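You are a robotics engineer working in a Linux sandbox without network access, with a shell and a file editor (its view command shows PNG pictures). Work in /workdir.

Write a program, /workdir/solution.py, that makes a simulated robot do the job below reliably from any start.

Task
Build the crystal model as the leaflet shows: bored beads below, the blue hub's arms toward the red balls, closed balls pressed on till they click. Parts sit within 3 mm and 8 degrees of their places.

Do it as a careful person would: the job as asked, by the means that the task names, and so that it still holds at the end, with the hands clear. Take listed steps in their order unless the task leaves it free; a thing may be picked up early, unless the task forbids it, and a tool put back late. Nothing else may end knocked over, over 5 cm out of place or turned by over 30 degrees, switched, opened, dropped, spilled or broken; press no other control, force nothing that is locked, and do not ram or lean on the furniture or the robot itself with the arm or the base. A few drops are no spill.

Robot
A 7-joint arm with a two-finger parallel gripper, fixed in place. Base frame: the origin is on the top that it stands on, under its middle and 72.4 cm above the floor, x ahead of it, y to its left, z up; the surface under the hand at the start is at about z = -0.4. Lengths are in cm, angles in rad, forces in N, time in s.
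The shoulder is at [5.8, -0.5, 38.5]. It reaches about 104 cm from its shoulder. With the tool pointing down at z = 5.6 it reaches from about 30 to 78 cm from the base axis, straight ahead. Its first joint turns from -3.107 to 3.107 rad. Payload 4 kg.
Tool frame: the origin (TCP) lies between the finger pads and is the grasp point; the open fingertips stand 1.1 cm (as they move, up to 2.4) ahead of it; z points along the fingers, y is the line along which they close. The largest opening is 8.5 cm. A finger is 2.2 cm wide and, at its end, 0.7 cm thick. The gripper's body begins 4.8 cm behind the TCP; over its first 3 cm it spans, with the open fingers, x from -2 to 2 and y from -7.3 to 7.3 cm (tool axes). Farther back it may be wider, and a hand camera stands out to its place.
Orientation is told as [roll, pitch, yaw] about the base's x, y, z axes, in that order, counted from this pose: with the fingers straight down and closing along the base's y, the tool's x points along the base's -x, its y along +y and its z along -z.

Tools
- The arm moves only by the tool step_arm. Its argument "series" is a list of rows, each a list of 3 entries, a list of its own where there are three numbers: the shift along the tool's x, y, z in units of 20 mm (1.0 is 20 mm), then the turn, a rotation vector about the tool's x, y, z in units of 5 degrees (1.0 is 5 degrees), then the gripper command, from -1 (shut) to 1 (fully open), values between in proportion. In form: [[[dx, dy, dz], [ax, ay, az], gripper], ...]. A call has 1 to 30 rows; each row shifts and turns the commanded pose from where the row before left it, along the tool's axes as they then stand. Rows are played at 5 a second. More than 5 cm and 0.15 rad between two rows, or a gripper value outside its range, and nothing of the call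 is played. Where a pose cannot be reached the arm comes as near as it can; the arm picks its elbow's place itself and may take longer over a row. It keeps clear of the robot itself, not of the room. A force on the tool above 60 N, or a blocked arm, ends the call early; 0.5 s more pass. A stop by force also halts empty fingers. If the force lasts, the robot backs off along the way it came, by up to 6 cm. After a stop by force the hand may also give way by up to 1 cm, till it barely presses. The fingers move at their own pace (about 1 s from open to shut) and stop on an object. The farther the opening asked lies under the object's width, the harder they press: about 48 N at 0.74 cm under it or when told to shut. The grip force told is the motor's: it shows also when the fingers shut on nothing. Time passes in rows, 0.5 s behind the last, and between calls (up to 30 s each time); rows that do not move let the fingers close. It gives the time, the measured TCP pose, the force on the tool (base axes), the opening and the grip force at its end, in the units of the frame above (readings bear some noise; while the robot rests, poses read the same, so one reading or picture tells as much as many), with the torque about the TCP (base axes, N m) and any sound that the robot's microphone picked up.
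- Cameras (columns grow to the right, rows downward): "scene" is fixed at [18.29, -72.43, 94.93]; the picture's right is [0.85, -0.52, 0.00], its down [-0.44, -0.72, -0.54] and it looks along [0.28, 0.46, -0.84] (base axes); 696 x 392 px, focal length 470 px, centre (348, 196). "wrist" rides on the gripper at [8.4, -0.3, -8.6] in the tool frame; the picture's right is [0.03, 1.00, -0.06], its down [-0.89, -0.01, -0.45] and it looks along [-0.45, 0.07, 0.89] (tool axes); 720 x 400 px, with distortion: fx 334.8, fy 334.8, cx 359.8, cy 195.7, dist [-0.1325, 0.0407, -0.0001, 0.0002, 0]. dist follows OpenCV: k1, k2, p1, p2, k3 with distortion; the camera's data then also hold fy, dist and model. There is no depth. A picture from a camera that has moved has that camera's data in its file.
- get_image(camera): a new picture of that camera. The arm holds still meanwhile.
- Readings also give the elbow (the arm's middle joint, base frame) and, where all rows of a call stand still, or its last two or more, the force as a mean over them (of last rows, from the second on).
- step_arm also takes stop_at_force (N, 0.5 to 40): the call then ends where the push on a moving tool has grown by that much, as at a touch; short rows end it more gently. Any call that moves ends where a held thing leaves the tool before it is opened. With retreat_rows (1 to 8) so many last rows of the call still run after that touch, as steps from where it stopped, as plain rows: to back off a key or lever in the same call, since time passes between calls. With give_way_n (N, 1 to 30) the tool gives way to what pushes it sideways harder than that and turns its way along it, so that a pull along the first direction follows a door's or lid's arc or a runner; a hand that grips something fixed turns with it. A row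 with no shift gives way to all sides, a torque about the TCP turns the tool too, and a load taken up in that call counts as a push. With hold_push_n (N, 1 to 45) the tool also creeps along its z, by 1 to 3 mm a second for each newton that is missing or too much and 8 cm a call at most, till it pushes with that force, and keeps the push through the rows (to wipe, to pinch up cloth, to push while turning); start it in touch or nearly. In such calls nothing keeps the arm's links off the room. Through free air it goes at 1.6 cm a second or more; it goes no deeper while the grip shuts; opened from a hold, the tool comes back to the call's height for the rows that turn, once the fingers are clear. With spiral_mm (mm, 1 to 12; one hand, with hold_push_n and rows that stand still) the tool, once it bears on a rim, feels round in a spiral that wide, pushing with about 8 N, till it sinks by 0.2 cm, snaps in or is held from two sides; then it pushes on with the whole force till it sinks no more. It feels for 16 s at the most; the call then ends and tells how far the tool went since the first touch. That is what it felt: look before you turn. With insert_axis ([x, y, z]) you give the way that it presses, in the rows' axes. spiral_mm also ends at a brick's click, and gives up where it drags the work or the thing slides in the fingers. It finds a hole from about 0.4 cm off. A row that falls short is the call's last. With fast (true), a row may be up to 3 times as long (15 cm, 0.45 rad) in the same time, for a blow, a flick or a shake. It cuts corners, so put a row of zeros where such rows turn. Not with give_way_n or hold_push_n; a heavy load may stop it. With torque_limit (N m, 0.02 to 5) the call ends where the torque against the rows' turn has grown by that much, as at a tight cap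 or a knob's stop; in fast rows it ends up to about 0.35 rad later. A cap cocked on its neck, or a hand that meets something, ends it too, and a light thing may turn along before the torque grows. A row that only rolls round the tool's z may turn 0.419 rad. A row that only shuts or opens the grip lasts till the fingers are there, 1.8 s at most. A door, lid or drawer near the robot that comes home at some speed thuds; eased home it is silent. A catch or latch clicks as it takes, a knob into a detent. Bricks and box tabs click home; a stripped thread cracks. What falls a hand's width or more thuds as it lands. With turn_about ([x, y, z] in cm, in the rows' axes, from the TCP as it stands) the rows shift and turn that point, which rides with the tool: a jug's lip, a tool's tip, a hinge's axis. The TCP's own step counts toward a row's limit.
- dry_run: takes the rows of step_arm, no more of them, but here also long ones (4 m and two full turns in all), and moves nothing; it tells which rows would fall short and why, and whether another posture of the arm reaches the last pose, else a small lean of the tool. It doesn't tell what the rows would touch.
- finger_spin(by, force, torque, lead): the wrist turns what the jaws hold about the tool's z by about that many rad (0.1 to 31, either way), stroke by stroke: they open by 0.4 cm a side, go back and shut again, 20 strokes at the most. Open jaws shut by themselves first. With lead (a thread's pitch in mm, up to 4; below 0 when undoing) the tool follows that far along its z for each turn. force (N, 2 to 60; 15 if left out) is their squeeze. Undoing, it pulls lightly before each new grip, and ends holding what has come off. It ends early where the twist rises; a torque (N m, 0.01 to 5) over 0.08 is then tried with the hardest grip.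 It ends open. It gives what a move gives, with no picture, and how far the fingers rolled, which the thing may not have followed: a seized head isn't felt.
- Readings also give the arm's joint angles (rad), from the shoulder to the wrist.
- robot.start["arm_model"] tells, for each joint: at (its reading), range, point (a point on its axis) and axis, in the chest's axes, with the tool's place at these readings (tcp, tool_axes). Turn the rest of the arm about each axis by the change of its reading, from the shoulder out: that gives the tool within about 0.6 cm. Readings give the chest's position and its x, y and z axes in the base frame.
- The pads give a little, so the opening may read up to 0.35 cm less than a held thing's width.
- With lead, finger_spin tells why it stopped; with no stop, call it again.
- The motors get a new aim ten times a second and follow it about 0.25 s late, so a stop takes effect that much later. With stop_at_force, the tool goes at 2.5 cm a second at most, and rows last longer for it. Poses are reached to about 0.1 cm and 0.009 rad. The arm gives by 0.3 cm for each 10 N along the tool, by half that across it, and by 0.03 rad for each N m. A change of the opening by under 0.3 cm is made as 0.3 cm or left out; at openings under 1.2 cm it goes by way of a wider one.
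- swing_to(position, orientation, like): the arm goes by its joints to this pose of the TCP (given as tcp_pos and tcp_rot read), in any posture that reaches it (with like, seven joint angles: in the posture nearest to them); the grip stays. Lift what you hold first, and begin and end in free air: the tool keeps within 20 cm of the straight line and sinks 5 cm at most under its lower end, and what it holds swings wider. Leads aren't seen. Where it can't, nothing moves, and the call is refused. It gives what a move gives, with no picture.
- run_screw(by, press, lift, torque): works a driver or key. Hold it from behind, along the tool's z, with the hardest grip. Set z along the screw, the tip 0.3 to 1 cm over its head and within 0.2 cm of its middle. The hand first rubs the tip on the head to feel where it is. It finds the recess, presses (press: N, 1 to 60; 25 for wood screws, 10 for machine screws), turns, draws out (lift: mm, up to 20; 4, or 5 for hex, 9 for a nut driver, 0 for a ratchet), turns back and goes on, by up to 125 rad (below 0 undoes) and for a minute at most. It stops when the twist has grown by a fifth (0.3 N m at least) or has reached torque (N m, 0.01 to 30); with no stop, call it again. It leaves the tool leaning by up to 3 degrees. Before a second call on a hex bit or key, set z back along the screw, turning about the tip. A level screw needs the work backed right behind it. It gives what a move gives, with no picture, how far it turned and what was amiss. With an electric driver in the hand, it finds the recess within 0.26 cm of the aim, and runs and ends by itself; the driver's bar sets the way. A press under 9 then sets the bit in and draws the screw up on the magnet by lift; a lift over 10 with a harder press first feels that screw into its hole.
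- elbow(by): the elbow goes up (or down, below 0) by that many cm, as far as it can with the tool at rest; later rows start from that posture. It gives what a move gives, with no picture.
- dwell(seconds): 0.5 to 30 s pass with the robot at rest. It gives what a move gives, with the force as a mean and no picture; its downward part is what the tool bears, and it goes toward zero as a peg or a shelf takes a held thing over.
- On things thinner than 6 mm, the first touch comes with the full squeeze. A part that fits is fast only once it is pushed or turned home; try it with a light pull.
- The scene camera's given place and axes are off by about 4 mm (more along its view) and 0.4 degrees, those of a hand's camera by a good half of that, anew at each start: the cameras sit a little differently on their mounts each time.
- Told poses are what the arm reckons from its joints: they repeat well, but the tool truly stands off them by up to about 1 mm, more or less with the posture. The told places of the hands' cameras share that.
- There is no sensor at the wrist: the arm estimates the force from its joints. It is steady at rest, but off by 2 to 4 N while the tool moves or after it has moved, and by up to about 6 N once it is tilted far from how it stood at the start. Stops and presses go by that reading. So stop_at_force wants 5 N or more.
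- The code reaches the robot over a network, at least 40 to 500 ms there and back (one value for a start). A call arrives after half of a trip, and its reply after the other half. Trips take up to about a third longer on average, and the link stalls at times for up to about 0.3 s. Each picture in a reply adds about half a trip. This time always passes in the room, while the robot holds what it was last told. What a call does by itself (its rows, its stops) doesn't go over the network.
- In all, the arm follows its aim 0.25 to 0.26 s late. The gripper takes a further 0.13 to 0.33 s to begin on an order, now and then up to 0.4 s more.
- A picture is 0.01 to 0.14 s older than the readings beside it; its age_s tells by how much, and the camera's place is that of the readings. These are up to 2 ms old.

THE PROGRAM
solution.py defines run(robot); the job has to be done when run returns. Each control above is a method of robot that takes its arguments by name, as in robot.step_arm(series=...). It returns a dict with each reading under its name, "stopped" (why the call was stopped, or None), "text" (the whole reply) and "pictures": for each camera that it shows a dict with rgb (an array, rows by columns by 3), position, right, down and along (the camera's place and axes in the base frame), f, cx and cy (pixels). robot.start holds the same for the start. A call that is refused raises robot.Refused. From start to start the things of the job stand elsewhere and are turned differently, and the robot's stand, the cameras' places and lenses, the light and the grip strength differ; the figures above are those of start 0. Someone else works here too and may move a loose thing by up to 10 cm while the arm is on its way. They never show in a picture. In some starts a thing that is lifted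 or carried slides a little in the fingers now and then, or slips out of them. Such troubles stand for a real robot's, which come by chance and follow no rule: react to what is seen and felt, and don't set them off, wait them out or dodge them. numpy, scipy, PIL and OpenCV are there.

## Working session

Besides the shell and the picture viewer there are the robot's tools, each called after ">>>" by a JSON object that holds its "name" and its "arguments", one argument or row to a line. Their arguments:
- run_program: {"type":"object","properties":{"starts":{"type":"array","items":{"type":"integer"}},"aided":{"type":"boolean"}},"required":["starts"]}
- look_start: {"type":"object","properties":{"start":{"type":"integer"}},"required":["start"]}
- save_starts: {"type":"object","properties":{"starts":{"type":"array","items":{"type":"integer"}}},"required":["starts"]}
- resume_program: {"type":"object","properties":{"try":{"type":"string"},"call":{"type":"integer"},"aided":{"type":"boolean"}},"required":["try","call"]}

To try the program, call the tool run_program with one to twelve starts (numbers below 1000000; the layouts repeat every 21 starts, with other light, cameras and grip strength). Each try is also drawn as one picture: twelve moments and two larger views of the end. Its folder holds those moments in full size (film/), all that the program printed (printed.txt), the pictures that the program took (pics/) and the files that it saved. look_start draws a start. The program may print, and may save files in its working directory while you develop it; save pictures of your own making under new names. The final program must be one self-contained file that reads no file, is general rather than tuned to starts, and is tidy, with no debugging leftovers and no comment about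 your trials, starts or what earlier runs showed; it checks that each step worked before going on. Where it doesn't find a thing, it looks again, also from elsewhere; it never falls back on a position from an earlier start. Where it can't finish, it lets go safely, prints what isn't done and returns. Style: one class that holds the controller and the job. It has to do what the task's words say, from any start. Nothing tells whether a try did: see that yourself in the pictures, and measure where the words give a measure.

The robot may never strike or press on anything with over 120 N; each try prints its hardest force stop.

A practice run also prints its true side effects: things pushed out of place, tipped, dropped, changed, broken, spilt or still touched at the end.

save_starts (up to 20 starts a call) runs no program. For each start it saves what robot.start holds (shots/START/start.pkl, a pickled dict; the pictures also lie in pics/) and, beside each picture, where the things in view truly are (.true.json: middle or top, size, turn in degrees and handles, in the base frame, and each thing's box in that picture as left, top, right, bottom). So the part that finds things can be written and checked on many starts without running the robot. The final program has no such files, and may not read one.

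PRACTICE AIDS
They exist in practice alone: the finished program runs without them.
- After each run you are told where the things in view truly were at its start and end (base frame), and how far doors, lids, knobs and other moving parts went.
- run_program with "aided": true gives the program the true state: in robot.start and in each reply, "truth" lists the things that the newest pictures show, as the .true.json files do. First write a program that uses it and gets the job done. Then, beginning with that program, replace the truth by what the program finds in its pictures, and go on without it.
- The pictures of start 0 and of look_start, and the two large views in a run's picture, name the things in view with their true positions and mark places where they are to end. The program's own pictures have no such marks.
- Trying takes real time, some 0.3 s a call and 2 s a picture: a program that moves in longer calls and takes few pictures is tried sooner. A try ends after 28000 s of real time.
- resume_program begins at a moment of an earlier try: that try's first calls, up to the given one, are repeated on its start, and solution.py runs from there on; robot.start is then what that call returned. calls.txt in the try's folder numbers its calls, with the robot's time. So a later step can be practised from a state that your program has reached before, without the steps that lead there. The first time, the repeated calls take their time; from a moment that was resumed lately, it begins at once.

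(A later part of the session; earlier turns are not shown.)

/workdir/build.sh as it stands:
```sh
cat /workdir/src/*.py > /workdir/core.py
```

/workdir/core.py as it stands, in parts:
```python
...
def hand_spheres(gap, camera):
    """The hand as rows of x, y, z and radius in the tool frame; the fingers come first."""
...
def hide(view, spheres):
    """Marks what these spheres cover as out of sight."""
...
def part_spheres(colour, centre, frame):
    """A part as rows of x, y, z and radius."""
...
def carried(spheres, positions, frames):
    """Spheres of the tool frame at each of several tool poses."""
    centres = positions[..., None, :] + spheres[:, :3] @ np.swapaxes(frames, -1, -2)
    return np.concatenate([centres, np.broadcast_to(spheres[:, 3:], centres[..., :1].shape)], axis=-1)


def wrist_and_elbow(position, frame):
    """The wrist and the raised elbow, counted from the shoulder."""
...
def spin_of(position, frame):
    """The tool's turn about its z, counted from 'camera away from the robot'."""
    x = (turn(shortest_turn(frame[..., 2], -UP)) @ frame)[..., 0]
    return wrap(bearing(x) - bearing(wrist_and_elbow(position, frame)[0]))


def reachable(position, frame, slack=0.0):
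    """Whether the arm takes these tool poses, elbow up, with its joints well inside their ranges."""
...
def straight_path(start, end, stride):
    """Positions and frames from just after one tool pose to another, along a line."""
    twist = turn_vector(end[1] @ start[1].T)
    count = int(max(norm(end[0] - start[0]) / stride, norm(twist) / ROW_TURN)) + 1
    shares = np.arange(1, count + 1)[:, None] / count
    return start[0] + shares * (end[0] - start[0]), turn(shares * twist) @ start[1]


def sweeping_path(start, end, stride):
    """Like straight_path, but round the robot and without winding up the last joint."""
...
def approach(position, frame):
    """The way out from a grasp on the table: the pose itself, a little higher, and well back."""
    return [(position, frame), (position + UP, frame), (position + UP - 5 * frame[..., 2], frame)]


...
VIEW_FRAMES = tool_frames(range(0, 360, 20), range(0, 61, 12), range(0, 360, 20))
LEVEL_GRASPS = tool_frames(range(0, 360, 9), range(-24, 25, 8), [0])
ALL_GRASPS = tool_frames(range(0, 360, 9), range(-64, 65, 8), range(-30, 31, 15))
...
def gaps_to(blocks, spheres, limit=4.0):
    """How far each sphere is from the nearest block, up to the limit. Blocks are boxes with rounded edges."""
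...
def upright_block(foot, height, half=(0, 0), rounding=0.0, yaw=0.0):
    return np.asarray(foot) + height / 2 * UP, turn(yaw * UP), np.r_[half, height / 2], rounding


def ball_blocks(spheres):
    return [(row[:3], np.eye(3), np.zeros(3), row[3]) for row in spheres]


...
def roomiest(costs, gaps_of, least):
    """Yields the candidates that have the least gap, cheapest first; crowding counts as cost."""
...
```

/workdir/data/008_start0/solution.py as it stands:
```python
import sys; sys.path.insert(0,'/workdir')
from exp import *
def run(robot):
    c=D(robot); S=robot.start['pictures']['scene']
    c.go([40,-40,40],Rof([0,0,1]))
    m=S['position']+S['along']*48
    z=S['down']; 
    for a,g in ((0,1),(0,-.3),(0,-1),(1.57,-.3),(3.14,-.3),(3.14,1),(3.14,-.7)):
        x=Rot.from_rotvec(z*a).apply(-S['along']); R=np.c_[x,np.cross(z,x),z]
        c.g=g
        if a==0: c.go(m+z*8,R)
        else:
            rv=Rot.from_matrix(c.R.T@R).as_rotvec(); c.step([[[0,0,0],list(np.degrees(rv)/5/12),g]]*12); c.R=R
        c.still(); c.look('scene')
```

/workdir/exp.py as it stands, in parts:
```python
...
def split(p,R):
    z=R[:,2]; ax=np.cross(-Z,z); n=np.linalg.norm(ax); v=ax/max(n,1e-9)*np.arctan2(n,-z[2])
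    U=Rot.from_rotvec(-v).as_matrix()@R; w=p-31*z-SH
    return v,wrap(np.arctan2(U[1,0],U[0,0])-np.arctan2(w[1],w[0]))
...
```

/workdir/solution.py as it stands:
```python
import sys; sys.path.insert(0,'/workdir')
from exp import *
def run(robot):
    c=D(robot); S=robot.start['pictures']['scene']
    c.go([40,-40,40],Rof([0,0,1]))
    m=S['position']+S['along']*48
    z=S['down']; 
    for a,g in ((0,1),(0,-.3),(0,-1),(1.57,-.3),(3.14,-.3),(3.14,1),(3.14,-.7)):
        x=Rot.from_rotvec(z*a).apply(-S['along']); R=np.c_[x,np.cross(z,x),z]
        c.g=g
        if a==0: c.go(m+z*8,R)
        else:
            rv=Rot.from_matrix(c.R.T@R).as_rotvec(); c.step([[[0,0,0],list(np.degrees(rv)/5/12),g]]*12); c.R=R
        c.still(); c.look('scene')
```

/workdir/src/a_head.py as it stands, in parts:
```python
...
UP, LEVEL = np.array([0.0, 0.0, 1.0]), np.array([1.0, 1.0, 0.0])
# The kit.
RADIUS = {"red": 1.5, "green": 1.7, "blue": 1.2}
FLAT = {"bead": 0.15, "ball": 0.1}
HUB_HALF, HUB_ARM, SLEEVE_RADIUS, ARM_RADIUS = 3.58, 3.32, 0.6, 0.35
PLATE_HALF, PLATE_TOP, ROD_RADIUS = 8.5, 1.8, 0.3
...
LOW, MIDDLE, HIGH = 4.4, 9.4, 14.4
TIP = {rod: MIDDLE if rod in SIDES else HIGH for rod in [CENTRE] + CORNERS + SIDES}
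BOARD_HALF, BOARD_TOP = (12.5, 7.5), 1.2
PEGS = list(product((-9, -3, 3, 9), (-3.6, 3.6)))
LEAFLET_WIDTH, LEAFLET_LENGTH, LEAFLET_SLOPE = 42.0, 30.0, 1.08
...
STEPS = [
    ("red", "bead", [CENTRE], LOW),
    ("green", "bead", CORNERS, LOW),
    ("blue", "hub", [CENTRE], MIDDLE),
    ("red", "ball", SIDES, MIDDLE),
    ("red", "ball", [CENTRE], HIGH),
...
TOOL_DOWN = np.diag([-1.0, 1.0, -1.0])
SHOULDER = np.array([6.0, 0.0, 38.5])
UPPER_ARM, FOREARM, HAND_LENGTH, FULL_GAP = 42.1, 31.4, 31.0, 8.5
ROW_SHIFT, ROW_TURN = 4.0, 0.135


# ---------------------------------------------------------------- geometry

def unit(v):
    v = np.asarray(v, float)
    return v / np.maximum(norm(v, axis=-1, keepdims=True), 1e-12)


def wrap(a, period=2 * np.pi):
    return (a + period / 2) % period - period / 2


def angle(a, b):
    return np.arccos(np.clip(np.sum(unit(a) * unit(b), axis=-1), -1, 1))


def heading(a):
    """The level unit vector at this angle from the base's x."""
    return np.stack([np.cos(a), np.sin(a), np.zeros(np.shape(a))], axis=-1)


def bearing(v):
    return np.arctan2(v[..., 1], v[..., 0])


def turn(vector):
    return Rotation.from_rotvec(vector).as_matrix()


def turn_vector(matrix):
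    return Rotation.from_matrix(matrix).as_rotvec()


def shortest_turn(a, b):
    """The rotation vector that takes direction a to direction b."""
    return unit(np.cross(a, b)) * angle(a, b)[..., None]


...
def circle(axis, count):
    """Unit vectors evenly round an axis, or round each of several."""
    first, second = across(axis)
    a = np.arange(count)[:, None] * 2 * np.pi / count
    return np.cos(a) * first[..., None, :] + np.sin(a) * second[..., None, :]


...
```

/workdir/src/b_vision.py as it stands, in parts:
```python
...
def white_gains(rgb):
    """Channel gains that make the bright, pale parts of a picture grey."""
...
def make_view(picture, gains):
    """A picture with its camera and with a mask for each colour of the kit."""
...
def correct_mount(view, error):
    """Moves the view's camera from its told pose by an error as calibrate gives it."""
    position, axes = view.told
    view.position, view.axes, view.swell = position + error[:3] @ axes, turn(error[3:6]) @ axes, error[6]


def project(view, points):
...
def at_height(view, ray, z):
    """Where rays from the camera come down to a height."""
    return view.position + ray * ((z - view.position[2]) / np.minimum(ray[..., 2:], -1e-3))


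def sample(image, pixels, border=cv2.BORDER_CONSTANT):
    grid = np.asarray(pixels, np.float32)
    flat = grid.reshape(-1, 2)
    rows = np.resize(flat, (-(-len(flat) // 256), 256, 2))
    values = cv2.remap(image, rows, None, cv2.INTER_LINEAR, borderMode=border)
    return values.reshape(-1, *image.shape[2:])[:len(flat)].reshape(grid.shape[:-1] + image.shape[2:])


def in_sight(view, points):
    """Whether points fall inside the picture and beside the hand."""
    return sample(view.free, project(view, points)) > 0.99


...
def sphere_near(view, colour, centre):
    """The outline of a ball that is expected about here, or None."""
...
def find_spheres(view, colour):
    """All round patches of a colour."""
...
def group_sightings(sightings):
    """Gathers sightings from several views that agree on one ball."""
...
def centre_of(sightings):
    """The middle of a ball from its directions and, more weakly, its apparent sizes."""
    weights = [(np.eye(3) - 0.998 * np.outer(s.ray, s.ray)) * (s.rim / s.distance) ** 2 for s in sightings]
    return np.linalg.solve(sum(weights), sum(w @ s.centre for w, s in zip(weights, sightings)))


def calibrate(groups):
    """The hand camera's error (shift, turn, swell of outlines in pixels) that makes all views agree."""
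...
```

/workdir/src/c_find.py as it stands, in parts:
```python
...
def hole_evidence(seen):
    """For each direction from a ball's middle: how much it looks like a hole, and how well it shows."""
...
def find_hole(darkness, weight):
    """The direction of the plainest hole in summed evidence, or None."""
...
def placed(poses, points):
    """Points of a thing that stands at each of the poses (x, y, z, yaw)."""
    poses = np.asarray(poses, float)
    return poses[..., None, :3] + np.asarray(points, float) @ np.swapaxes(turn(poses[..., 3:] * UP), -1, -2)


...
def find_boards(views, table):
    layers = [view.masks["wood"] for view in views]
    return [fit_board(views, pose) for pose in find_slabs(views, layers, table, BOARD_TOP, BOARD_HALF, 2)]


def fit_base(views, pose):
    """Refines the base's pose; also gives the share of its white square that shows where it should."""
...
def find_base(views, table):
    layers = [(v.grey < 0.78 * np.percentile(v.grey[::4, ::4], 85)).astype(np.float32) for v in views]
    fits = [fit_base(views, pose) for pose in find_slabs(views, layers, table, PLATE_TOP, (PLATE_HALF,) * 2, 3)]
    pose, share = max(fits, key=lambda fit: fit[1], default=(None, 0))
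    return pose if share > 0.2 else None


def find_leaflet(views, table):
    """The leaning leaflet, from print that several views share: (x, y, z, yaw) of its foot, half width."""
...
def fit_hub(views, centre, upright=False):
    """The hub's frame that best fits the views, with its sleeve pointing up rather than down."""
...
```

```bash
cd /workdir && sed -i 's/"blue": 1.2}/"blue": 1.25}/' src/a_head.py && cat > src/e_builder.py <<'E'


# ---------------------------------------------------------------- the job

class CrystalBuilder:
    """The controller and the job. A step that fails raises RuntimeError and is tried anew."""

    def __init__(self, robot):
        self.robot, self.reading = robot, robot.start
        self.aim, self.gap = self.pose(), FULL_GAP
        pictures, (position, frame) = robot.start["pictures"], self.aim
        self.gains = {name: white_gains(np.asarray(p["rgb"])) for name, p in pictures.items()}
        self.camera = (pictures["wrist"]["position"] - position) @ frame
        self.sight = np.asarray(pictures["wrist"]["along"]) @ frame
        self.mount = np.zeros(7)
        self.table, self.base, self.leaflet, self.boards = 0.0, None, None, []
        self.parts, self.built, self.held, self.spots = [], [], None, None

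    # ------------------------------------------------------------ moving

    def pose(self):
        frame = Rotation.from_euler("xyz", self.reading["tcp_rot"]).as_matrix() @ TOOL_DOWN
        return np.array(self.reading["tcp_pos"], float), frame

    def rows(self, poses):
        rows, (here, facing) = [], self.aim
        for position, frame in poses:
            shift, twist = (position - here) @ facing, np.degrees(turn_vector(facing.T @ frame))
            rows.append([(shift / 2).tolist(), (twist / 5).tolist(), 2 * self.gap / FULL_GAP - 1])
            here, facing = position, frame
        return rows

    def follow(self, path, **options):
        """Plays a path and tells whether it ran to its end. The aim tracks the commanded pose."""
        poses = list(zip(*path))
        for first in range(0, len(poses), 30):
            chunk = poses[first:first + 30]
            self.reading = self.robot.step_arm(series=self.rows(chunk), **options)
            (goal, facing), (position, frame) = chunk[-1], self.pose()
            twist, stopped = turn_vector(frame @ facing.T), bool(self.reading["stopped"])
            if stopped:
                way = unit(goal - self.aim[0])
                goal = goal + way * ((position - goal) @ way)
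            trust = 1.0 if norm(position - goal) > 0.8 or norm(twist) > 0.05 else 0.25
            self.aim = goal + trust * (position - goal), turn(trust * twist) @ facing
            self.check_load()
            if stopped:
                return False
        return True

    def move(self, position, frame=None, stride=2.5, **options):
        goal = position, self.aim[1] if frame is None else frame
        return self.follow(straight_path(self.aim, goal, stride), **options)

    def grip(self, gap):
        self.gap = float(min(gap, FULL_GAP))
        self.move(*self.aim)

    def route(self, goal):
        """Paths that lead to the goal clear of everything, no higher than they must be; or None."""
        for height in (0, 10, 15, 20, 24, 28, 32, 36, 42):
            start, end = ((p + max(self.table + height - p[2], 0) * UP, f) for p, f in (self.aim, goal))
            sweep = sweeping_path(start, end, 1.5)
            if not reachable(*sweep, slack=0.25).all() or self.gaps(*sweep).min() < 2.2:
                continue
            if all(self.gaps(*straight_path(low, high, 1.0)).min() > min(self.gaps(*low).min() - 0.3, 0.3)
                   for low, high in ((self.aim, start), (goal, end))):
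                rise, sink = ([straight_path(a, b, 3.0)] if norm(a[0] - b[0]) > 0 else []
                              for a, b in ((self.aim, start), (end, goal)))
                return rise + [sweeping_path(start, end, ROW_SHIFT)] + sink
        return None

    def travel(self, goal, onward=()):
        """Goes to the goal if there is a way, and if the arm can go on from there through more poses."""
        paths = self.route(goal)
        if paths is None:
            return False
        poses = [pose for path in paths for pose in list(zip(*path))[::-len(path[0]) // 8][::-1]]
        if self.robot.dry_run(series=self.rows(poses + list(onward))).get("would fall short"):
            return False
        if not all(self.follow(path) for path in paths):
            raise RuntimeError("the arm was stopped on its way")
        return True

    # ------------------------------------------------------------ the room

    def place_of(self, rod, height):
        return placed(self.base, [(*rod, height)])[0]

    def blocks(self, without=None):
        """Everything the hand has to keep clear of."""
        blocks = ROBOT_STAND + [upright_block((self.table - 50) * UP, 50, half=(200, 200))]
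        if self.base is None:
            return blocks + [upright_block(-UP, LEAFLET_LENGTH * np.sin(LEAFLET_SLOPE), half=(200, 200))]
        blocks.append(upright_block(self.base[:3], PLATE_TOP, (PLATE_HALF + 0.1,) * 2, yaw=self.base[3]))
        for rod, tip in TIP.items():
            blocks.append(upright_block(self.place_of(rod, 0), tip - 0.2, rounding=ROD_RADIUS))
        for board in self.boards:
            blocks.append(upright_block(board[:3], BOARD_TOP, np.add(BOARD_HALF, 0.25), yaw=board[3]))
            blocks += [upright_block(foot, 3.1, rounding=0.4) for foot in placed(board, [(*p, 0) for p in PEGS])]
        if self.leaflet:
            foot, half_width = self.leaflet
            frame = turn(foot[3] * UP) @ turn([LEAFLET_SLOPE, 0, 0])
            half = np.array([half_width, LEAFLET_LENGTH / 2, 9.0])
            blocks.append((foot[:3] + frame @ (half * [0, 1, -1]), frame, half, 0.8))
        for colour, rod, height in self.built:
            blocks += ball_blocks(part_spheres(colour, self.place_of(rod, height), turn(self.base[3] * UP)))
        for part in self.parts:
            if part is not without:
                blocks += ball_blocks(part_spheres(part.colour, part.centre, part.frame))
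        return blocks

    def gaps(self, positions, frames, gap=None, without=None):
        """Clearances of hand and forearm at these poses: as it is now, or empty and opened to a gap."""
        spheres = hand_spheres(self.reading["finger_gap"] if gap is None else gap, self.camera)
        if self.held and gap is None:
            spheres = np.vstack([spheres, part_spheres(self.held.colour, self.held.centre, self.held.frame)])
        wrist, elbow = wrist_and_elbow(positions, frames)
        forearm = SHOULDER + np.moveaxis(np.linspace(wrist, elbow, 7), 0, -2)
        forearm = np.insert(forearm, 3, 5.5, axis=-1)
        return gaps_to(self.blocks(without), np.concatenate([carried(spheres, positions, frames), forearm], -2))

    def in_line_of_sight(self, eyes, target, without=None):
        way = eyes - target
        steps = np.minimum(np.arange(3.0, 45.0, 1.0)[:, None], norm(way, axis=-1)[..., None, None])
        spheres = np.insert(target + steps * unit(way)[..., None, :], 3, 0.0, axis=-1)
        solid = [block for block in self.blocks(without) if block[3] + block[2].min() > 0.55]
        return gaps_to(solid, spheres, limit=1.0).min(axis=-1) > 0.5

    # ------------------------------------------------------------ looking

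    def picture(self, camera="wrist"):
        view = make_view(self.robot.get_image(camera=camera)["pictures"][camera], self.gains[camera])
        if camera == "wrist":
            correct_mount(view, self.mount)
            hide(view, carried(hand_spheres(self.reading["finger_gap"], self.camera), *self.pose()))
        return view

    def look(self):
        view = self.picture()
        if self.base is not None:
            self.notice(view)
        return view

    def look_at(self, target, side, slant, distance):
        """Takes a picture from about this side (a bearing) and slant from above; None if there is no way."""
        frames = np.tile(VIEW_FRAMES, (3, 1, 1))
        distances = distance * np.repeat([1.0, 1.25, 1.6], len(VIEW_FRAMES))
        eyes = target - distances[:, None] * (frames @ self.sight)
        positions = eyes - frames @ self.camera
        costs = (angle(eyes - target, np.cos(slant) * UP + np.sin(slant) * heading(side))
                 + 0.2 * angle(frames[..., 2], -UP) + 0.6 * distances / distance
                 + 0.04 * np.abs(spin_of(positions, frames) - spin_of(*self.aim)))
        costs[~reachable(positions, frames)] = np.inf
        if self.gap < FULL_GAP and not self.held and self.gaps(*self.aim, FULL_GAP).min() > 1:
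            self.grip(FULL_GAP)
        choices = (k for k in roomiest(costs, lambda k: self.gaps(positions[k], frames[k]), 2.6)
                   if self.base is None or self.in_line_of_sight(eyes[k], target))
        if any(self.travel((positions[k], frames[k])) for k in islice(choices, 0, 24, 3)):
            return self.look()
        return None

    def loose_sightings(self, view, rim):
        """Balls in the picture whose sizes fit their lying on the table or a board."""
        sightings = [seen for colour in RADIUS for seen in find_spheres(view, colour)]
        return [seen for seen in sightings if seen.rim > (0.3 if seen.colour == "blue" else rim)
                and abs(seen.centre[2] - self.table - 3) < 2.2 + 0.06 * seen.distance]

    def notice(self, view):
        """Brings the list of loose parts up to date with a picture."""
        sightings = self.loose_sightings(view, 0.4)
        for part in list(self.parts):
            near = [s for s in sightings if s.colour == part.colour and miss(s, part.centre) < 1.2]
            if near:
                seen = min(near, key=lambda s: miss(s, part.centre))
                sightings = [s for s in sightings if s is not seen]
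                add_sighting(part, seen)
            elif self.has_gone(view, part):
                self.parts = [p for p in self.parts if p is not part]
        for seen in sightings:
            fixed = any(miss(seen, self.place_of(rod, height)) < 1.2 for _, rod, height in self.built)
            if not fixed and seen.distance < 60 and self.in_line_of_sight(view.position, seen.centre):
                self.parts.append(new_part(seen.colour, seen.centre))
                add_sighting(self.parts[-1], seen)

    def has_gone(self, view, part):
        disc = part.centre + 0.7 * circle(unit(part.centre - view.position), 8)
        return (norm(part.centre - view.position) < 60 and in_sight(view, disc).all()
                and sample(view.masks[part.colour], project(view, disc)).mean() < 0.2
                and self.in_line_of_sight(view.position, part.centre, part))

    def scene_spots(self):
        """Rough places of the balls that the fixed camera shows."""
        view = self.picture("scene")
        return [at_height(view, seen.ray, self.table + 2) for seen in self.loose_sightings(view, 0.55)]

    def sweep(self, spots, turned):
        """Pictures of the whole strip that these spots lie in, each from another side."""
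        middle = np.mean(spots, axis=0)
        along = np.linalg.svd((spots - middle) * LEVEL)[2][0]
        along = along * np.sign(along @ middle)
        reach = (spots - middle) @ along
        stations = np.linspace(reach.min() + 2, reach.max() - 2, 7)
        for station, side, slant in zip(stations, (3.1, 4.4, 5.5, 1.2, 2.4, 4.2, 3.1), (0.5, 0.7, 0.2) * 3):
            view = self.look_at(middle + station * along, bearing(along) + side + turned, slant, 42)
            if view:
                yield view

    def survey(self):
        """Calibrates the hand camera and finds the table, the base, the boards, the leaflet and the parts."""
        views = []
        for turned in (0.0, 1.0, -1.0):
            spots = self.scene_spots()
            if len(spots) < 5:
                spots = list(50 * heading(np.array([-1.0, 0.0, 1.0]) + 0.5 * turned))
            views += self.sweep(np.array(spots), turned)
            groups = self.agreed_balls(views)
            if len(groups) < 5:
                continue
            self.mount = calibrate(groups)
            for view in views:
                correct_mount(view, self.mount)
            self.table = table_height(self.agreed_balls(views))
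            base, self.leaflet = find_base(views, self.table), find_leaflet(views, self.table)
            self.boards = find_boards(views, self.table)
            if base is not None and (turned < 0 or self.leaflet and len(self.boards) == 2):
                self.base = base
                for view in views:
                    self.notice(view)
                self.spots = spots_among([p.centre for p in self.parts if len(p.sightings) > 1], self.table)
                return
        raise RuntimeError("the base was not found")

    def agreed_balls(self, views):
        sightings = [s for view in views for s in self.loose_sightings(view, 0.65) if s.colour != "blue"]
        return [group for group in group_sightings(sightings) if len(group) > 1]

    def search(self, colour):
        """Looks for parts that are not on the list: where the fixed camera shows one, then everywhere."""
        def count():
            return sum(part.colour == colour for part in self.parts)

        known = count()
        for spot in self.scene_spots():
            if all(norm(spot - part.centre) > 3.5 for part in self.parts):
                self.look_at(spot, bearing(-spot), 0.3, 30)
        for turned in (0.0, 1.5):
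            if count() <= known:
                any(count() > known for _ in self.sweep(self.spots, turned))
        return count() > known

    def inspect(self, part, slant, count):
        """Looks at a part from several sides, till it is well placed and, from low down, shows a hole."""
        side = bearing(part.centre - SHOULDER)
        for turned in (0.9, -0.9, 2.4, -2.4)[:count]:
            self.look_at(part.centre, side + turned, slant, 21)
            if not any(p is part for p in self.parts):
                raise RuntimeError("a part is not where it was")
            if well_seen(part) and (count < 4 or part.hole is not None):
                return

    def track_base(self, views):
        """Fits the base anew, since it slides easily; if it isn't where it was, finds it again."""
        pose, share = fit_base(views, self.base)
        if share > 0.3 and norm(pose[:3] - self.base[:3]) < 1:
            self.base = np.r_[pose[:2], 0.7 * self.base[2] + 0.3 * pose[2], pose[3]]
            return
        old, self.base = self.base, None
        try:
            views = [self.look_at(old[:3], bearing(old) + side, 0.4, 44) for side in (-1.5, 0.0, 1.5)]
            pose = find_base([view for view in views if view], self.table)
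            if pose is not None:
                old = np.r_[pose[:3], old[3] + wrap(pose[3] - old[3], np.pi / 2)]
        finally:
            self.base = old
        raise RuntimeError("the base has moved")

    # ------------------------------------------------------------ handling parts

    def check_load(self):
        if self.held and self.reading["finger_gap"] < grip_width(self.held.colour) - 0.7:
            self.held = None
            raise RuntimeError("the part slipped out of the fingers")

    def measure_load(self, view):
        """Sees where the held part sits in the fingers now."""
        (position, frame), held = self.pose(), self.held
        expected = position + frame @ held.centre
        seen = sphere_near(view, held.colour, expected)
        if seen is None:
            seen = min(find_spheres(view, held.colour), key=lambda s: norm(s.centre - expected), default=None)
        if seen and norm(seen.centre - expected) < 3:
            held.centre = (seen.centre - position) @ frame

    def grasps(self, part, frames, then=np.eye(3)):
        """Yields grasps (position, frame), best first, that stay clear of the table when turned afterwards."""
        target, width = part.centre, grip_width(part.colour)
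        if part.colour == "blue":
            frames = part.frame @ frames[np.abs(frames[:, 2, 1]) < 0.01]
            target = target + SLEEVE_GRIP * part.frame[:, 2]
        lifts = np.repeat([0.0, 0.2, 0.45, 0.7], len(frames))
        frames = np.tile(frames, (4, 1, 1))
        positions = target + lifts[:, None] * UP - GRIP_DEPTH * frames[..., 2]
        costs = (angle(frames[..., 2], -UP) ** 2 + angle(frames[..., 2] @ then.T, -UP) ** 2 + lifts
                 + 1.5 * np.abs(frames[:, 2, 1]) + 0.03 * np.abs(spin_of(positions, frames)))
        costs[~reachable(positions, frames)] = np.inf
        hand = hand_spheres(width, self.camera)

        def room(k):
            turned = carried(hand, (positions[k] - part.centre) @ then.T, then @ frames[k])
            return np.hstack([self.gaps(positions[k], frames[k], width + OPENING),
                              self.gaps(positions[k], frames[k], width, part)[:, :len(hand)],
                              turned[..., 2] - turned[..., 3] + resting_height(part.colour)])

        for k in roomiest(costs, room, 0.2):
            _, low, back = approach(positions[k], frames[k])
            way = straight_path(low, back, 1.0)
            load = part_spheres(part.colour, (part.centre - positions[k]) @ frames[k], frames[k].T @ part.frame)
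            if (self.gaps(*way, width + OPENING).min() > 0.25 and reachable(*back, slack=0.1)
                    and gaps_to(self.blocks(part), carried(load, *way)).min() > -0.1):
                yield positions[k], frames[k]

    def pick(self, part, grasps):
        """Takes the part with the first grasp that the arm can get to; tells whether there was one."""
        width, planned = grip_width(part.colour), part.centre
        for position, frame in islice(grasps, 8):
            poses = approach(position, frame)
            if self.travel(poses[2], poses[1::-1]):
                break
        else:
            return False
        view = self.look()
        if part.seen_from is not view.position or norm(part.centre - planned) > 0.35:
            raise RuntimeError("a part is not where it was")
        (position, _), (low, _), (back, _) = approach(position + part.centre - planned, frame)
        self.grip(width + OPENING)
        if not (self.move(low, stop_at_force=9) and self.move(position, stop_at_force=9)):
            if norm(self.pose()[0] - position) > 0.3:
                self.move(back)
                raise RuntimeError("the fingers met something")
        self.grip(0.0)
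        if abs(self.reading["finger_gap"] - width) > 0.5:
            self.grip(width + OPENING)
            self.move(back)
            raise RuntimeError("the fingers missed the part")
        position, frame = self.pose()
        self.parts = [p for p in self.parts if p is not part]
        self.held = new_part(part.colour, (part.centre - position) @ frame * [1, 0, 1], frame.T @ part.frame,
                             part.doubts)
        self.move(low)
        self.move(back)
        return True

    def set_downs(self, colour, centre, frame):
        """Yields tool poses, turned only about the vertical, that set a held part on a free spot."""
        spots = self.spots[gaps_to(self.blocks(), np.insert(self.spots + 5 * UP, 3, 1.0, axis=1)) > 3.95]
        frames = np.tile(turn(np.radians(np.arange(0, 360, 20))[:, None] * UP) @ frame, (len(spots), 1, 1))
        spots = np.repeat(spots, 18, axis=0)
        positions = spots + resting_height(colour) * UP - frames @ centre
        costs = (np.abs(norm((spots - SHOULDER) * LEVEL, axis=1) - 48) / 22) ** 4
        costs += 0.03 * np.abs(spin_of(positions, frames))
        costs[~reachable(positions, frames, slack=-0.1) | (costs > 1)] = np.inf
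        gap = grip_width(colour) + OPENING
        for k in roomiest(costs, lambda k: self.gaps(positions[k] + 0.6 * UP, frames[k], gap), 0.5):
            _, low, back = approach(positions[k], frames[k])
            if self.gaps(*straight_path(low, back, 1.0), gap).min() > 1:
                yield positions[k], frames[k]

    def put_down(self, frame):
        """Sets the held part on a free spot, with the tool leaning as this frame does."""
        held = self.held
        for position, frame in islice(self.set_downs(held.colour, held.centre, frame), 12):
            poses = approach(position, frame)
            if self.travel(poses[2], poses[1::-1]):
                break
        else:
            raise RuntimeError("there is no room to set the part down")
        planned = held.centre
        self.measure_load(self.look())
        (position, _), (low, _), (back, _) = approach(position + frame @ (planned - held.centre), frame)
        self.move(low)
        self.move(position - 0.3 * UP, stride=0.15, stop_at_force=5)
        position, frame = self.pose()
        self.held = None
        self.parts.append(new_part(held.colour, position + frame @ held.centre, frame @ held.frame, held.doubts))
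        self.grip(grip_width(held.colour) + OPENING)
        self.move(low)
        self.move(back)
        self.look()

    def restage(self, part):
        """Moves a part to a free spot within easy reach, and turns it as far toward upright as can be."""
        for share in (1.0, 0.0) if part.colour == "blue" else (1.0, 0.7, 0.5, 0.33, 0.0):
            then = turn(share * shortest_turn(part.frame[:, 2], UP))
            grasps = (grasp for grasp in islice(self.grasps(part, ALL_GRASPS, then), 30) if next(
                self.set_downs(part.colour, (part.centre - grasp[0]) @ grasp[1], then @ grasp[1]), None))
            if self.pick(part, grasps):
                self.put_down(then @ self.pose()[1])
                return
        raise RuntimeError(f"no grasp reaches a {part.colour} part")

    def next_part(self, colour, kind):
        """The loose part that is most likely to be of this kind, with the way it should stand."""
        def tilt(part):
            return np.pi if part.hole is None else angle(part.hole, UP)

        def cost(part):
            unfit = {"bead": 4 * (tilt(part) > 0.25) + 4 * (part.hole is None) * (1 + 9 * part.examined),
                     "ball": 4 * (part.hole is not None), "hub": 0}[kind]
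            return unfit + 3 * part.doubts + part.failures + norm(part.centre - self.base[:3]) / 100

        wanted = sum(len(rods) for c, _, rods, _ in STEPS if c == colour) - sum(b[0] == colour for b in self.built)
        parts = [part for part in self.parts if part.colour == colour]
        if len(parts) < wanted and min(map(cost, parts), default=9) > 4:
            self.search(colour)
        part = min((part for part in self.parts if part.colour == colour), key=cost, default=None)
        if part is None:
            raise RuntimeError(f"no {colour} {kind} was found")
        return part

    def fetch(self, colour, kind):
        """Ends with an upright part of this kind in the fingers."""
        for _ in range(12):
            part = self.next_part(colour, kind)
            part.failures += 1
            if kind != "hub" and part.hole is None and not part.examined and (kind == "bead" or part.doubts):
                self.inspect(part, 1.2, 4)
                part.examined = True
                continue
            if not well_seen(part):
                self.inspect(part, 0.6, 3)
            part.frame = self.stance(part, kind)
            if part.frame[2, 2] > 0.999 and self.pick(part, self.grasps(part, LEVEL_GRASPS)):
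                return
            self.restage(part)
        raise RuntimeError(f"no {colour} {kind} could be stood upright")

    def stance(self, part, kind):
        """The part's frame; its z has to point up for the part to go on a rod."""
        if kind == "hub":
            frame = fit_hub(part.views, part.centre)
            return fit_hub(part.views, part.centre, upright=True) if frame[2, 2] > 0.95 else frame
        if part.hole is None or kind == "bead" and angle(part.hole, UP) < 0.25:
            return np.eye(3)
        return turn(shortest_turn(UP, -part.hole))

    # ------------------------------------------------------------ building

    def release_height(self, kind, rod, height):
        """A bead is let go where the rod's tip comes near the palm; it slides the rest of the way."""
        return TIP[rod] - self.held.centre[2] - 4.5 if kind == "bead" else height

    def hover(self, kind, rod, height):
        """Brings the held part over its rod, with the hand turned so that it fits between the others."""
        held = self.held
        yaws = self.base[3] + np.radians(np.arange(0, 360, 90 if kind == "hub" else 5))
        frames = turn(yaws[:, None] * UP) @ held.frame.T
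        lowest = self.release_height(kind, rod, height)
        positions = self.place_of(rod, lowest) - frames @ held.centre
        top = HIGH + resting_height(held.colour) + 3 - lowest
        costs = 0.05 * np.abs(spin_of(positions, frames) - spin_of(*self.aim))
        costs[~(reachable(positions, frames) & reachable(positions + top * UP, frames))] = np.inf
        gap = grip_width(held.colour) + RELEASE

        def room(k):
            return np.min([self.gaps(positions[k] + z * UP, frames[k], gap) for z in range(0, 7, 2)], axis=0)

        for k in islice(roomiest(costs, room, 0.15), 12):
            if self.travel((positions[k] + top * UP, frames[k]), [(positions[k], frames[k])]):
                return frames[k]
        raise RuntimeError("the hand does not fit over the rod")

    def settle(self, position, frame):
        for _ in range(4):
            self.move(position, frame)
            actual, facing = self.pose()
            if norm((actual - position + (facing - frame) @ self.held.centre)[:2]) < 0.05:
                return

    def thread(self, kind, rod, height):
        """Slides the held part down its rod, feeling about for the hole if need be."""
        frame, held = self.hover(kind, rod, height), self.held
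        touch = TIP[rod] + resting_height(held.colour)
        view = self.look()
        self.track_base([view])
        for nudge in [np.zeros(3)] * 2 + list(0.2 * circle(UP, 4)):
            self.measure_load(view)
            foot = self.place_of(rod, 0) + nudge - frame @ held.centre
            self.settle(foot + (touch + 0.5) * UP, frame)
            self.move(foot + (touch - 1.1) * UP, frame, stride=0.2, stop_at_force=6)
            if self.pose()[0][2] - foot[2] < touch - 0.7:
                self.move(foot + self.release_height(kind, rod, height) * UP, frame, stop_at_force=7)
                return
            self.move(foot + (touch + 1) * UP)
            view = self.picture()
        held.doubts += 1
        raise RuntimeError("the part does not go on its rod")

    def press(self):
        """Pushes straight down till the ball clicks; tells whether it did."""
        for force in (25, 45):
            self.follow(straight_path(self.aim, self.aim, 1), hold_push_n=force)
        return True

    def is_seated(self, view, colour, rod, height):
        place = self.place_of(rod, height)
        seen = sphere_near(view, colour, place)
        return seen is not None and miss(seen, place) < 0.35

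    def add(self, colour, kind, rod, height):
        """Fetches one part and puts it in its place."""
        self.fetch(colour, kind)
        self.thread(kind, rod, height)
        clicked = kind != "ball" or self.press()
        self.held = None
        self.built.append((colour, rod, height))
        self.grip(grip_width(colour) + RELEASE)
        self.move(self.aim[0] * LEVEL + (self.base[2] + HIGH + 6) * UP)
        if not self.is_seated(self.look(), colour, rod, height) or not clicked:
            print("not seated", colour, rod, height)

    def recover(self):
        """After a failed step: sets down what is held and opens the hand in free air."""
        if self.held:
            self.put_down(turn(shortest_turn(self.aim[1] @ self.held.frame[:, 2], UP)) @ self.aim[1])

    def build(self):
        self.survey()
        for colour, kind, rods, height in STEPS:
            for rod in rods:
                for _ in range(6):
                    try:
                        self.recover()
                        self.add(colour, kind, rod, height)
                        break
                    except RuntimeError as trouble:
                        print("trouble:", trouble)
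                else:
                    return


def run(robot):
    CrystalBuilder(robot).build()
E
cat >> src/c_find.py <<'E'


def table_height(groups):
    """From balls that lie on the table or, a step higher, on a board."""
    feet = np.array([centre_of(group)[2] - resting_height(group[0].colour) for group in groups])
    levels = np.r_[feet, feet - BOARD_TOP]
    votes = np.sum(np.abs(levels - levels[:, None]) < 0.3, axis=1) - 0.3 * np.abs(levels)
    return float(np.median(levels[np.abs(levels - levels[np.argmax(votes)]) < 0.3]))


def spots_among(places, table):
    """A grid of spots on the table between these places, so not over its edge."""
    hull = cv2.convexHull(np.float32(places)[:, None, :2])
    grid = product(np.arange(-60, 90, 2.5), np.arange(-90, 90, 2.5))
    return np.array([(*spot, table) for spot in grid if cv2.pointPolygonTest(hull, spot, True) > 0])


def resting_height(colour):
    return HUB_HALF if colour == "blue" else RADIUS[colour] - FLAT


def grip_width(colour):
    return 2 * (SLEEVE_RADIUS if colour == "blue" else RADIUS[colour])


def new_part(colour, centre, frame=np.eye(3), doubts=0):
    """What is known of a part. Doubts count the times it did not go on a rod."""
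    return Record(colour=colour, centre=centre, frame=frame, doubts=doubts, failures=0, hole=None,
                  examined=False, sightings=[], views=[], seen_from=None)


def miss(seen, point):
    """How far a sighting is from a point; its distance from the camera is less sure and counts less."""
    offset = point - seen.centre
    return norm(offset - (1 - min(5 / seen.distance, 0.5)) * (offset @ seen.ray) * seen.ray)


def add_sighting(part, seen):
    """Adds a sighting to those of a part, or begins anew with it if the part has been shifted."""
    if len(part.sightings) > 1 and miss(seen, part.centre) > 0.12 + 0.006 * seen.distance / seen.rim:
        part.sightings, part.views, part.examined = [], [], False
    part.seen_from = seen.view.position
    if part.colour == "blue":
        part.views = sorted(part.views + [seen.view], key=lambda v: norm(v.position - part.centre))[:4]
    else:
        seen.darkness, seen.weight = hole_evidence(seen)
    del seen.view
    older = [s for s in part.sightings if angle(s.ray, seen.ray) > 0.1 or s.distance < 0.9 * seen.distance]
    part.sightings = sorted(older + [seen], key=lambda s: s.distance / s.rim)[:10]
    part.centre = centre_of(part.sightings)
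    if part.colour != "blue":
        part.hole = find_hole(sum(s.darkness * s.weight for s in part.sightings),
                              sum(s.weight for s in part.sightings))


def well_seen(part):
    return any(angle(a.ray, b.ray) > 0.35 for a, b in combinations(part.sightings, 2))
E
python - <<'E'
p='/workdir/src/a_head.py'; s=open(p).read()
s=s.replace('FLAT = {"bead": 0.15, "ball": 0.1}','FLAT = 0.12')
s=s.replace('''ROW_SHIFT, ROW_TURN = 4.0, 0.135
''','''ROW_SHIFT, ROW_TURN = 4.0, 0.135

# Grasps: how far ahead of the TCP a part sits, how high on the hub's sleeve, how much wider the fingers open.
GRIP_DEPTH, SLEEVE_GRIP, OPENING, RELEASE = 1.15, 2.75, 1.4, 0.8
''')
open(p,'w').write(s)
E
grep -n "hold_push\|spiral" data/006_start0/solution.py
```

```text
26:    c.still(5,hold_push_n=15,spiral_mm=4); c.look(); c.near(c.pose()[0])
27:    c.still(5,hold_push_n=30); c.look(); c.near(c.pose()[0])
28:    c.still(5,hold_push_n=44); c.look(); c.near(c.pose()[0])
```

```bash
cd /workdir && python - <<'E'
p='src/e_builder.py'; s=open(p).read()
a=s.index('    def press(self):'); b=s.index('    def is_seated')
s=s[:a]+'''    def press(self):
        """Pushes straight down, harder and harder, till the ball clicks; tells whether it did."""
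        for _ in range(12):
            force = np.array(self.reading["ft_force"], float)
            if self.clicked or force[2] > 51:
                break
            self.move(self.aim[0] + 0.02 * force * LEVEL - min(0.5, (57 - force[2]) / 35) * UP)
        self.move(self.pose()[0])
        return self.clicked

'''+s[b:]
s=s.replace('''            self.check_load()
''','''            self.clicked |= any(sound in str(self.reading.get("heard")) for sound in ("snap", "click"))
            self.check_load()
''')
s=s.replace('''self.aim, self.gap = self.pose(), FULL_GAP''','''self.aim, self.gap, self.clicked = self.pose(), FULL_GAP, False''')
s=s.replace('''        self.thread(kind, rod, height)
''','''        self.clicked = False
        self.thread(kind, rod, height)
''')
open(p,'w').write(s)
E
cat > dev.py <<'E'
"""Development wrapper: logs every call and, when aided, compares with the truth."""
import sys, time, traceback, pickle, builtins, os
import numpy as np
from numpy.linalg import norm
import core as K
np.set_printoptions(precision=2,suppress=True,linewidth=220)
STD=['stopped','text','clock','tcp_pos','tcp_rot','ft_force','wrist_torque','finger_gap','grasp_force','joint angles','elbow',"joints allow a turn about the tool's z of",'chest position','chest axes','truth','pictures','mean force']
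def main(robot,job=None):
    LOG=open('log.txt','w'); depth=[0]
    def log(*a): print('  '*depth[0],*a,file=LOG,flush=True)
    class R:
        start=robot.start; Refused=robot.Refused; truth=robot.start.get('truth'); n=0
        def step_arm(s,series,**kw):
            o=robot.step_arm(series=series,**kw); s.n+=1
            log('#%d'%s.n,'t%.0f'%o['clock'],len(series),o['tcp_pos'],o['tcp_rot'],'F',o['ft_force'],'g',o['finger_gap'],o['grasp_force'],'q',np.round(o['joint angles'],1) if len(series)>4 and not kw else '',('STOP '+o['stopped'][:110]) if o['stopped'] else '',{k:v for k,v in o.items() if k not in STD} or '')
            return o
        def dry_run(s,series):
            o=robot.dry_run(series=series); s.n+=1
            if 'row' in str(o.get('would fall short')) or s.n<4: log('#%d DRY'%s.n,len(series),{k:v for k,v in o.items() if k not in STD},o['text'][:200])
            return o
        def get_image(s,camera):
            o=robot.get_image(camera=camera); s.n+=1; s.truth=o.get('truth'); log('#%d img'%s.n,camera); return o
        def __getattr__(s,name):
            def f(**kw):
                s.n+=1; o=getattr(robot,name)(**kw); log('#%d'%s.n,name,kw,o.get('tcp_pos'),o.get('joint angles'),o.get('stopped')); return o
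            return f
    r=R()
    def true(p,word=''):
        th=[t for t in r.truth or [] if word in t['name']]
        if not th: return ''
        t=min(th,key=lambda t:norm(np.array(t['centre'])-p))
        return 'TRUE %s err %s yaw %s tilt %s'%(t['name'],p-t['centre'],t['yaw'],t['tilt'])
    def show(a):
        if isinstance(a,K.Record):
            if hasattr(a,'sightings'): return '<%s %s n%d hole %s d%d f%d>'%(a.colour,a.centre,len(a.sightings),None if a.hole is None else round(np.degrees(K.angle(a.hole,K.UP))),a.doubts,a.failures)
            return 'view'
        if isinstance(a,np.ndarray): return str(a) if a.size<8 else 'z'+str(a[:,2]) if a.shape==(3,3) else 'arr'
        if isinstance(a,float): return '%.2f'%a
        return str(a) if isinstance(a,(str,int,tuple,bool,np.bool_,type(None))) else type(a).__name__
    def after(s,name):
        if name=='survey':
            log('mount',s.mount.round(3).tolist(),'table %.2f'%s.table,'base',s.base,'leaflet',s.leaflet,'boards',s.boards,'spots',len(s.spots))
            for p in s.parts: log(show(p))
        if name=='track_base': log('BASE',s.base[:3],'%.2f'%np.degrees(s.base[3]),true(s.base[:3]+7.2*K.UP,'base'))
        if name in('measure_load','pick') and s.held:
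            p,f=s.pose(); log('LOAD',s.held.centre,'lean %.0f'%np.degrees(K.angle(f[:,2],-K.UP)),true(p+f@s.held.centre,s.held.colour))
        if name=='settle':
            p,f=s.pose(); log('AT',p+f@s.held.centre,true(p+f@s.held.centre,s.held.colour))
        if name=='put_down': log('PUT',show(s.parts[-1]),true(s.parts[-1].centre,s.parts[-1].colour))
        if name=='add': c,rod,h=s.built[-1]; log('ADDED',s.built[-1],true(s.place_of(rod,h),c),'cpu %.0f'%time.process_time())
    class B(K.CrystalBuilder): pass
    QUIET='__init__ pose rows follow move grip route place_of blocks gaps in_line_of_sight picture look loose_sightings notice has_gone sweep agreed_balls check_load grasps set_downs release_height scene_spots build travel recover'.split()
    def wrap(name,f):
        def g(s,*a,**kw):
            log('>',name,*[show(x) for x in a]); depth[0]+=1
            try: o=f(s,*a,**kw)
            except RuntimeError as e: log('!!',e); raise
            finally: depth[0]-=1
            if o is not None and name!='look_at' or o is None and name=='look_at': log('<',name,show(o))
            after(s,name); return o
        return g
    for name,f in vars(K.CrystalBuilder).items():
        if callable(f) and name not in QUIET and not getattr(f,'__code__').co_flags&32: setattr(B,name,wrap(name,f))
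    fb=K.fit_base
    def fit_base(*a,**kw):
        o=fb(*a,**kw); log('fit_base d',o[0][:3]-a[1][:3],'%.2f'%np.degrees(o[0][3]-a[1][3]),'share %.2f'%o[1]); return o
    K.fit_base=fit_base
    K.print=lambda *a:(log('PRINT',*a),builtins.print(*a) if 'trouble' not in str(a) else 0)
    b=B(r)
    try: job(b,log,true) if job else b.build()
    except Exception: log(traceback.format_exc()); print(traceback.format_exc()[-700:])
    log('END built',len(b.built),'cpu %.0f'%time.process_time())
E
cat > solution.py <<'E'
import sys; sys.path.insert(0,'/workdir')
import dev
def run(robot): dev.main(robot)
E
sh build.sh; python -c "import core; print(core.VIEW_FRAMES.shape, core.LEVEL_GRASPS.shape, core.ALL_GRASPS.shape)"
```

```text
(1638, 3, 3) (280, 3, 3) (3240, 3, 3)
```

>>> {"name": "run_program", "arguments": {
  "starts": [5],
  "aided": true
}}

```text
start 5: the program ran to its end; ended at 540 s after 454 calls; force stops 0; side effects: none; picture: runs/009_start5/film.png
truly, at the start (base frame, cm): crystal model base middle [45.7, -23.4, 6.8], turned -9.0 degrees; green bead middle [35.2, -12.1, 1.1], turned 151.0 degrees; green bead middle [12.7, -31.3, 1.1], turned 107.0 degrees; green bead middle [31.4, -33.5, 1.1], turned -20.0 degrees; green bead middle [88.4, -33.5, 1.1], turned -13.0 degrees; red bead middle [29.1, -11.2, 0.9], turned -27.0 degrees; blue hub middle [85.3, -23.5, 3.2], turned -25.0 degrees; green ball middle [29.2, -22.9, 2.4], turned -168.0 degrees; green ball middle [77.3, -35.5, 2.4], turned -53.0 degrees; green ball middle [57.5, -38.4, 1.2], turned -41.0 degrees; green ball middle [47.8, -39.1, 1.2], turned -170.0 degrees; red ball middle [23.4, -22.2, 2.2], turned -74.0 degrees; red ball middle [4.6, -28.3, 1.0],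 turned 81.0 degrees; red ball middle [60.4, -25.0, 2.2], turned 168.0 degrees; red ball middle [66.4, -17.8, 1.0], turned -65.0 degrees; red ball middle [25.7, -16.3, 2.2], turned 5.0 degrees
truly, at the end (base frame, cm): crystal model base middle [45.7, -23.4, 6.8], turned -9.0 degrees; green bead middle [41.5, -17.7, 4.0], turned 146.0 degrees; green bead middle [49.9, -29.0, 4.0], turned 149.0 degrees; green bead middle [40.0, -27.6, 4.0], turned 10.0 degrees; green bead middle [51.4, -19.1, 4.0], turned 123.0 degrees; red bead middle [45.8, -23.4, 4.0], turned -46.0 degrees; blue hub middle [45.8, -23.4, 8.9], turned -100.0 degrees; green ball middle [40.1, -27.6, 14.0], turned -162.0 degrees; green ball middle [51.4, -19.2, 14.0], turned -51.0 degrees; green ball middle [49.9, -29.1, 14.0], turned -40.0 degrees; green ball middle [41.5, -17.7, 14.0], turned -153.0 degrees; red ball middle [50.7, -24.1, 9.0], turned -53.0 degrees; red ball middle [45.7, -23.4, 14.0], turned 144.0 degrees; red ball middle [46.5, -18.5, 9.0], turned -141.0 degrees; red ball middle [45.0, -28.3, 9.0], turned -85.0 degrees; red ball middle [40.8, -22.7, 9.0], turned -25.0 degrees
```

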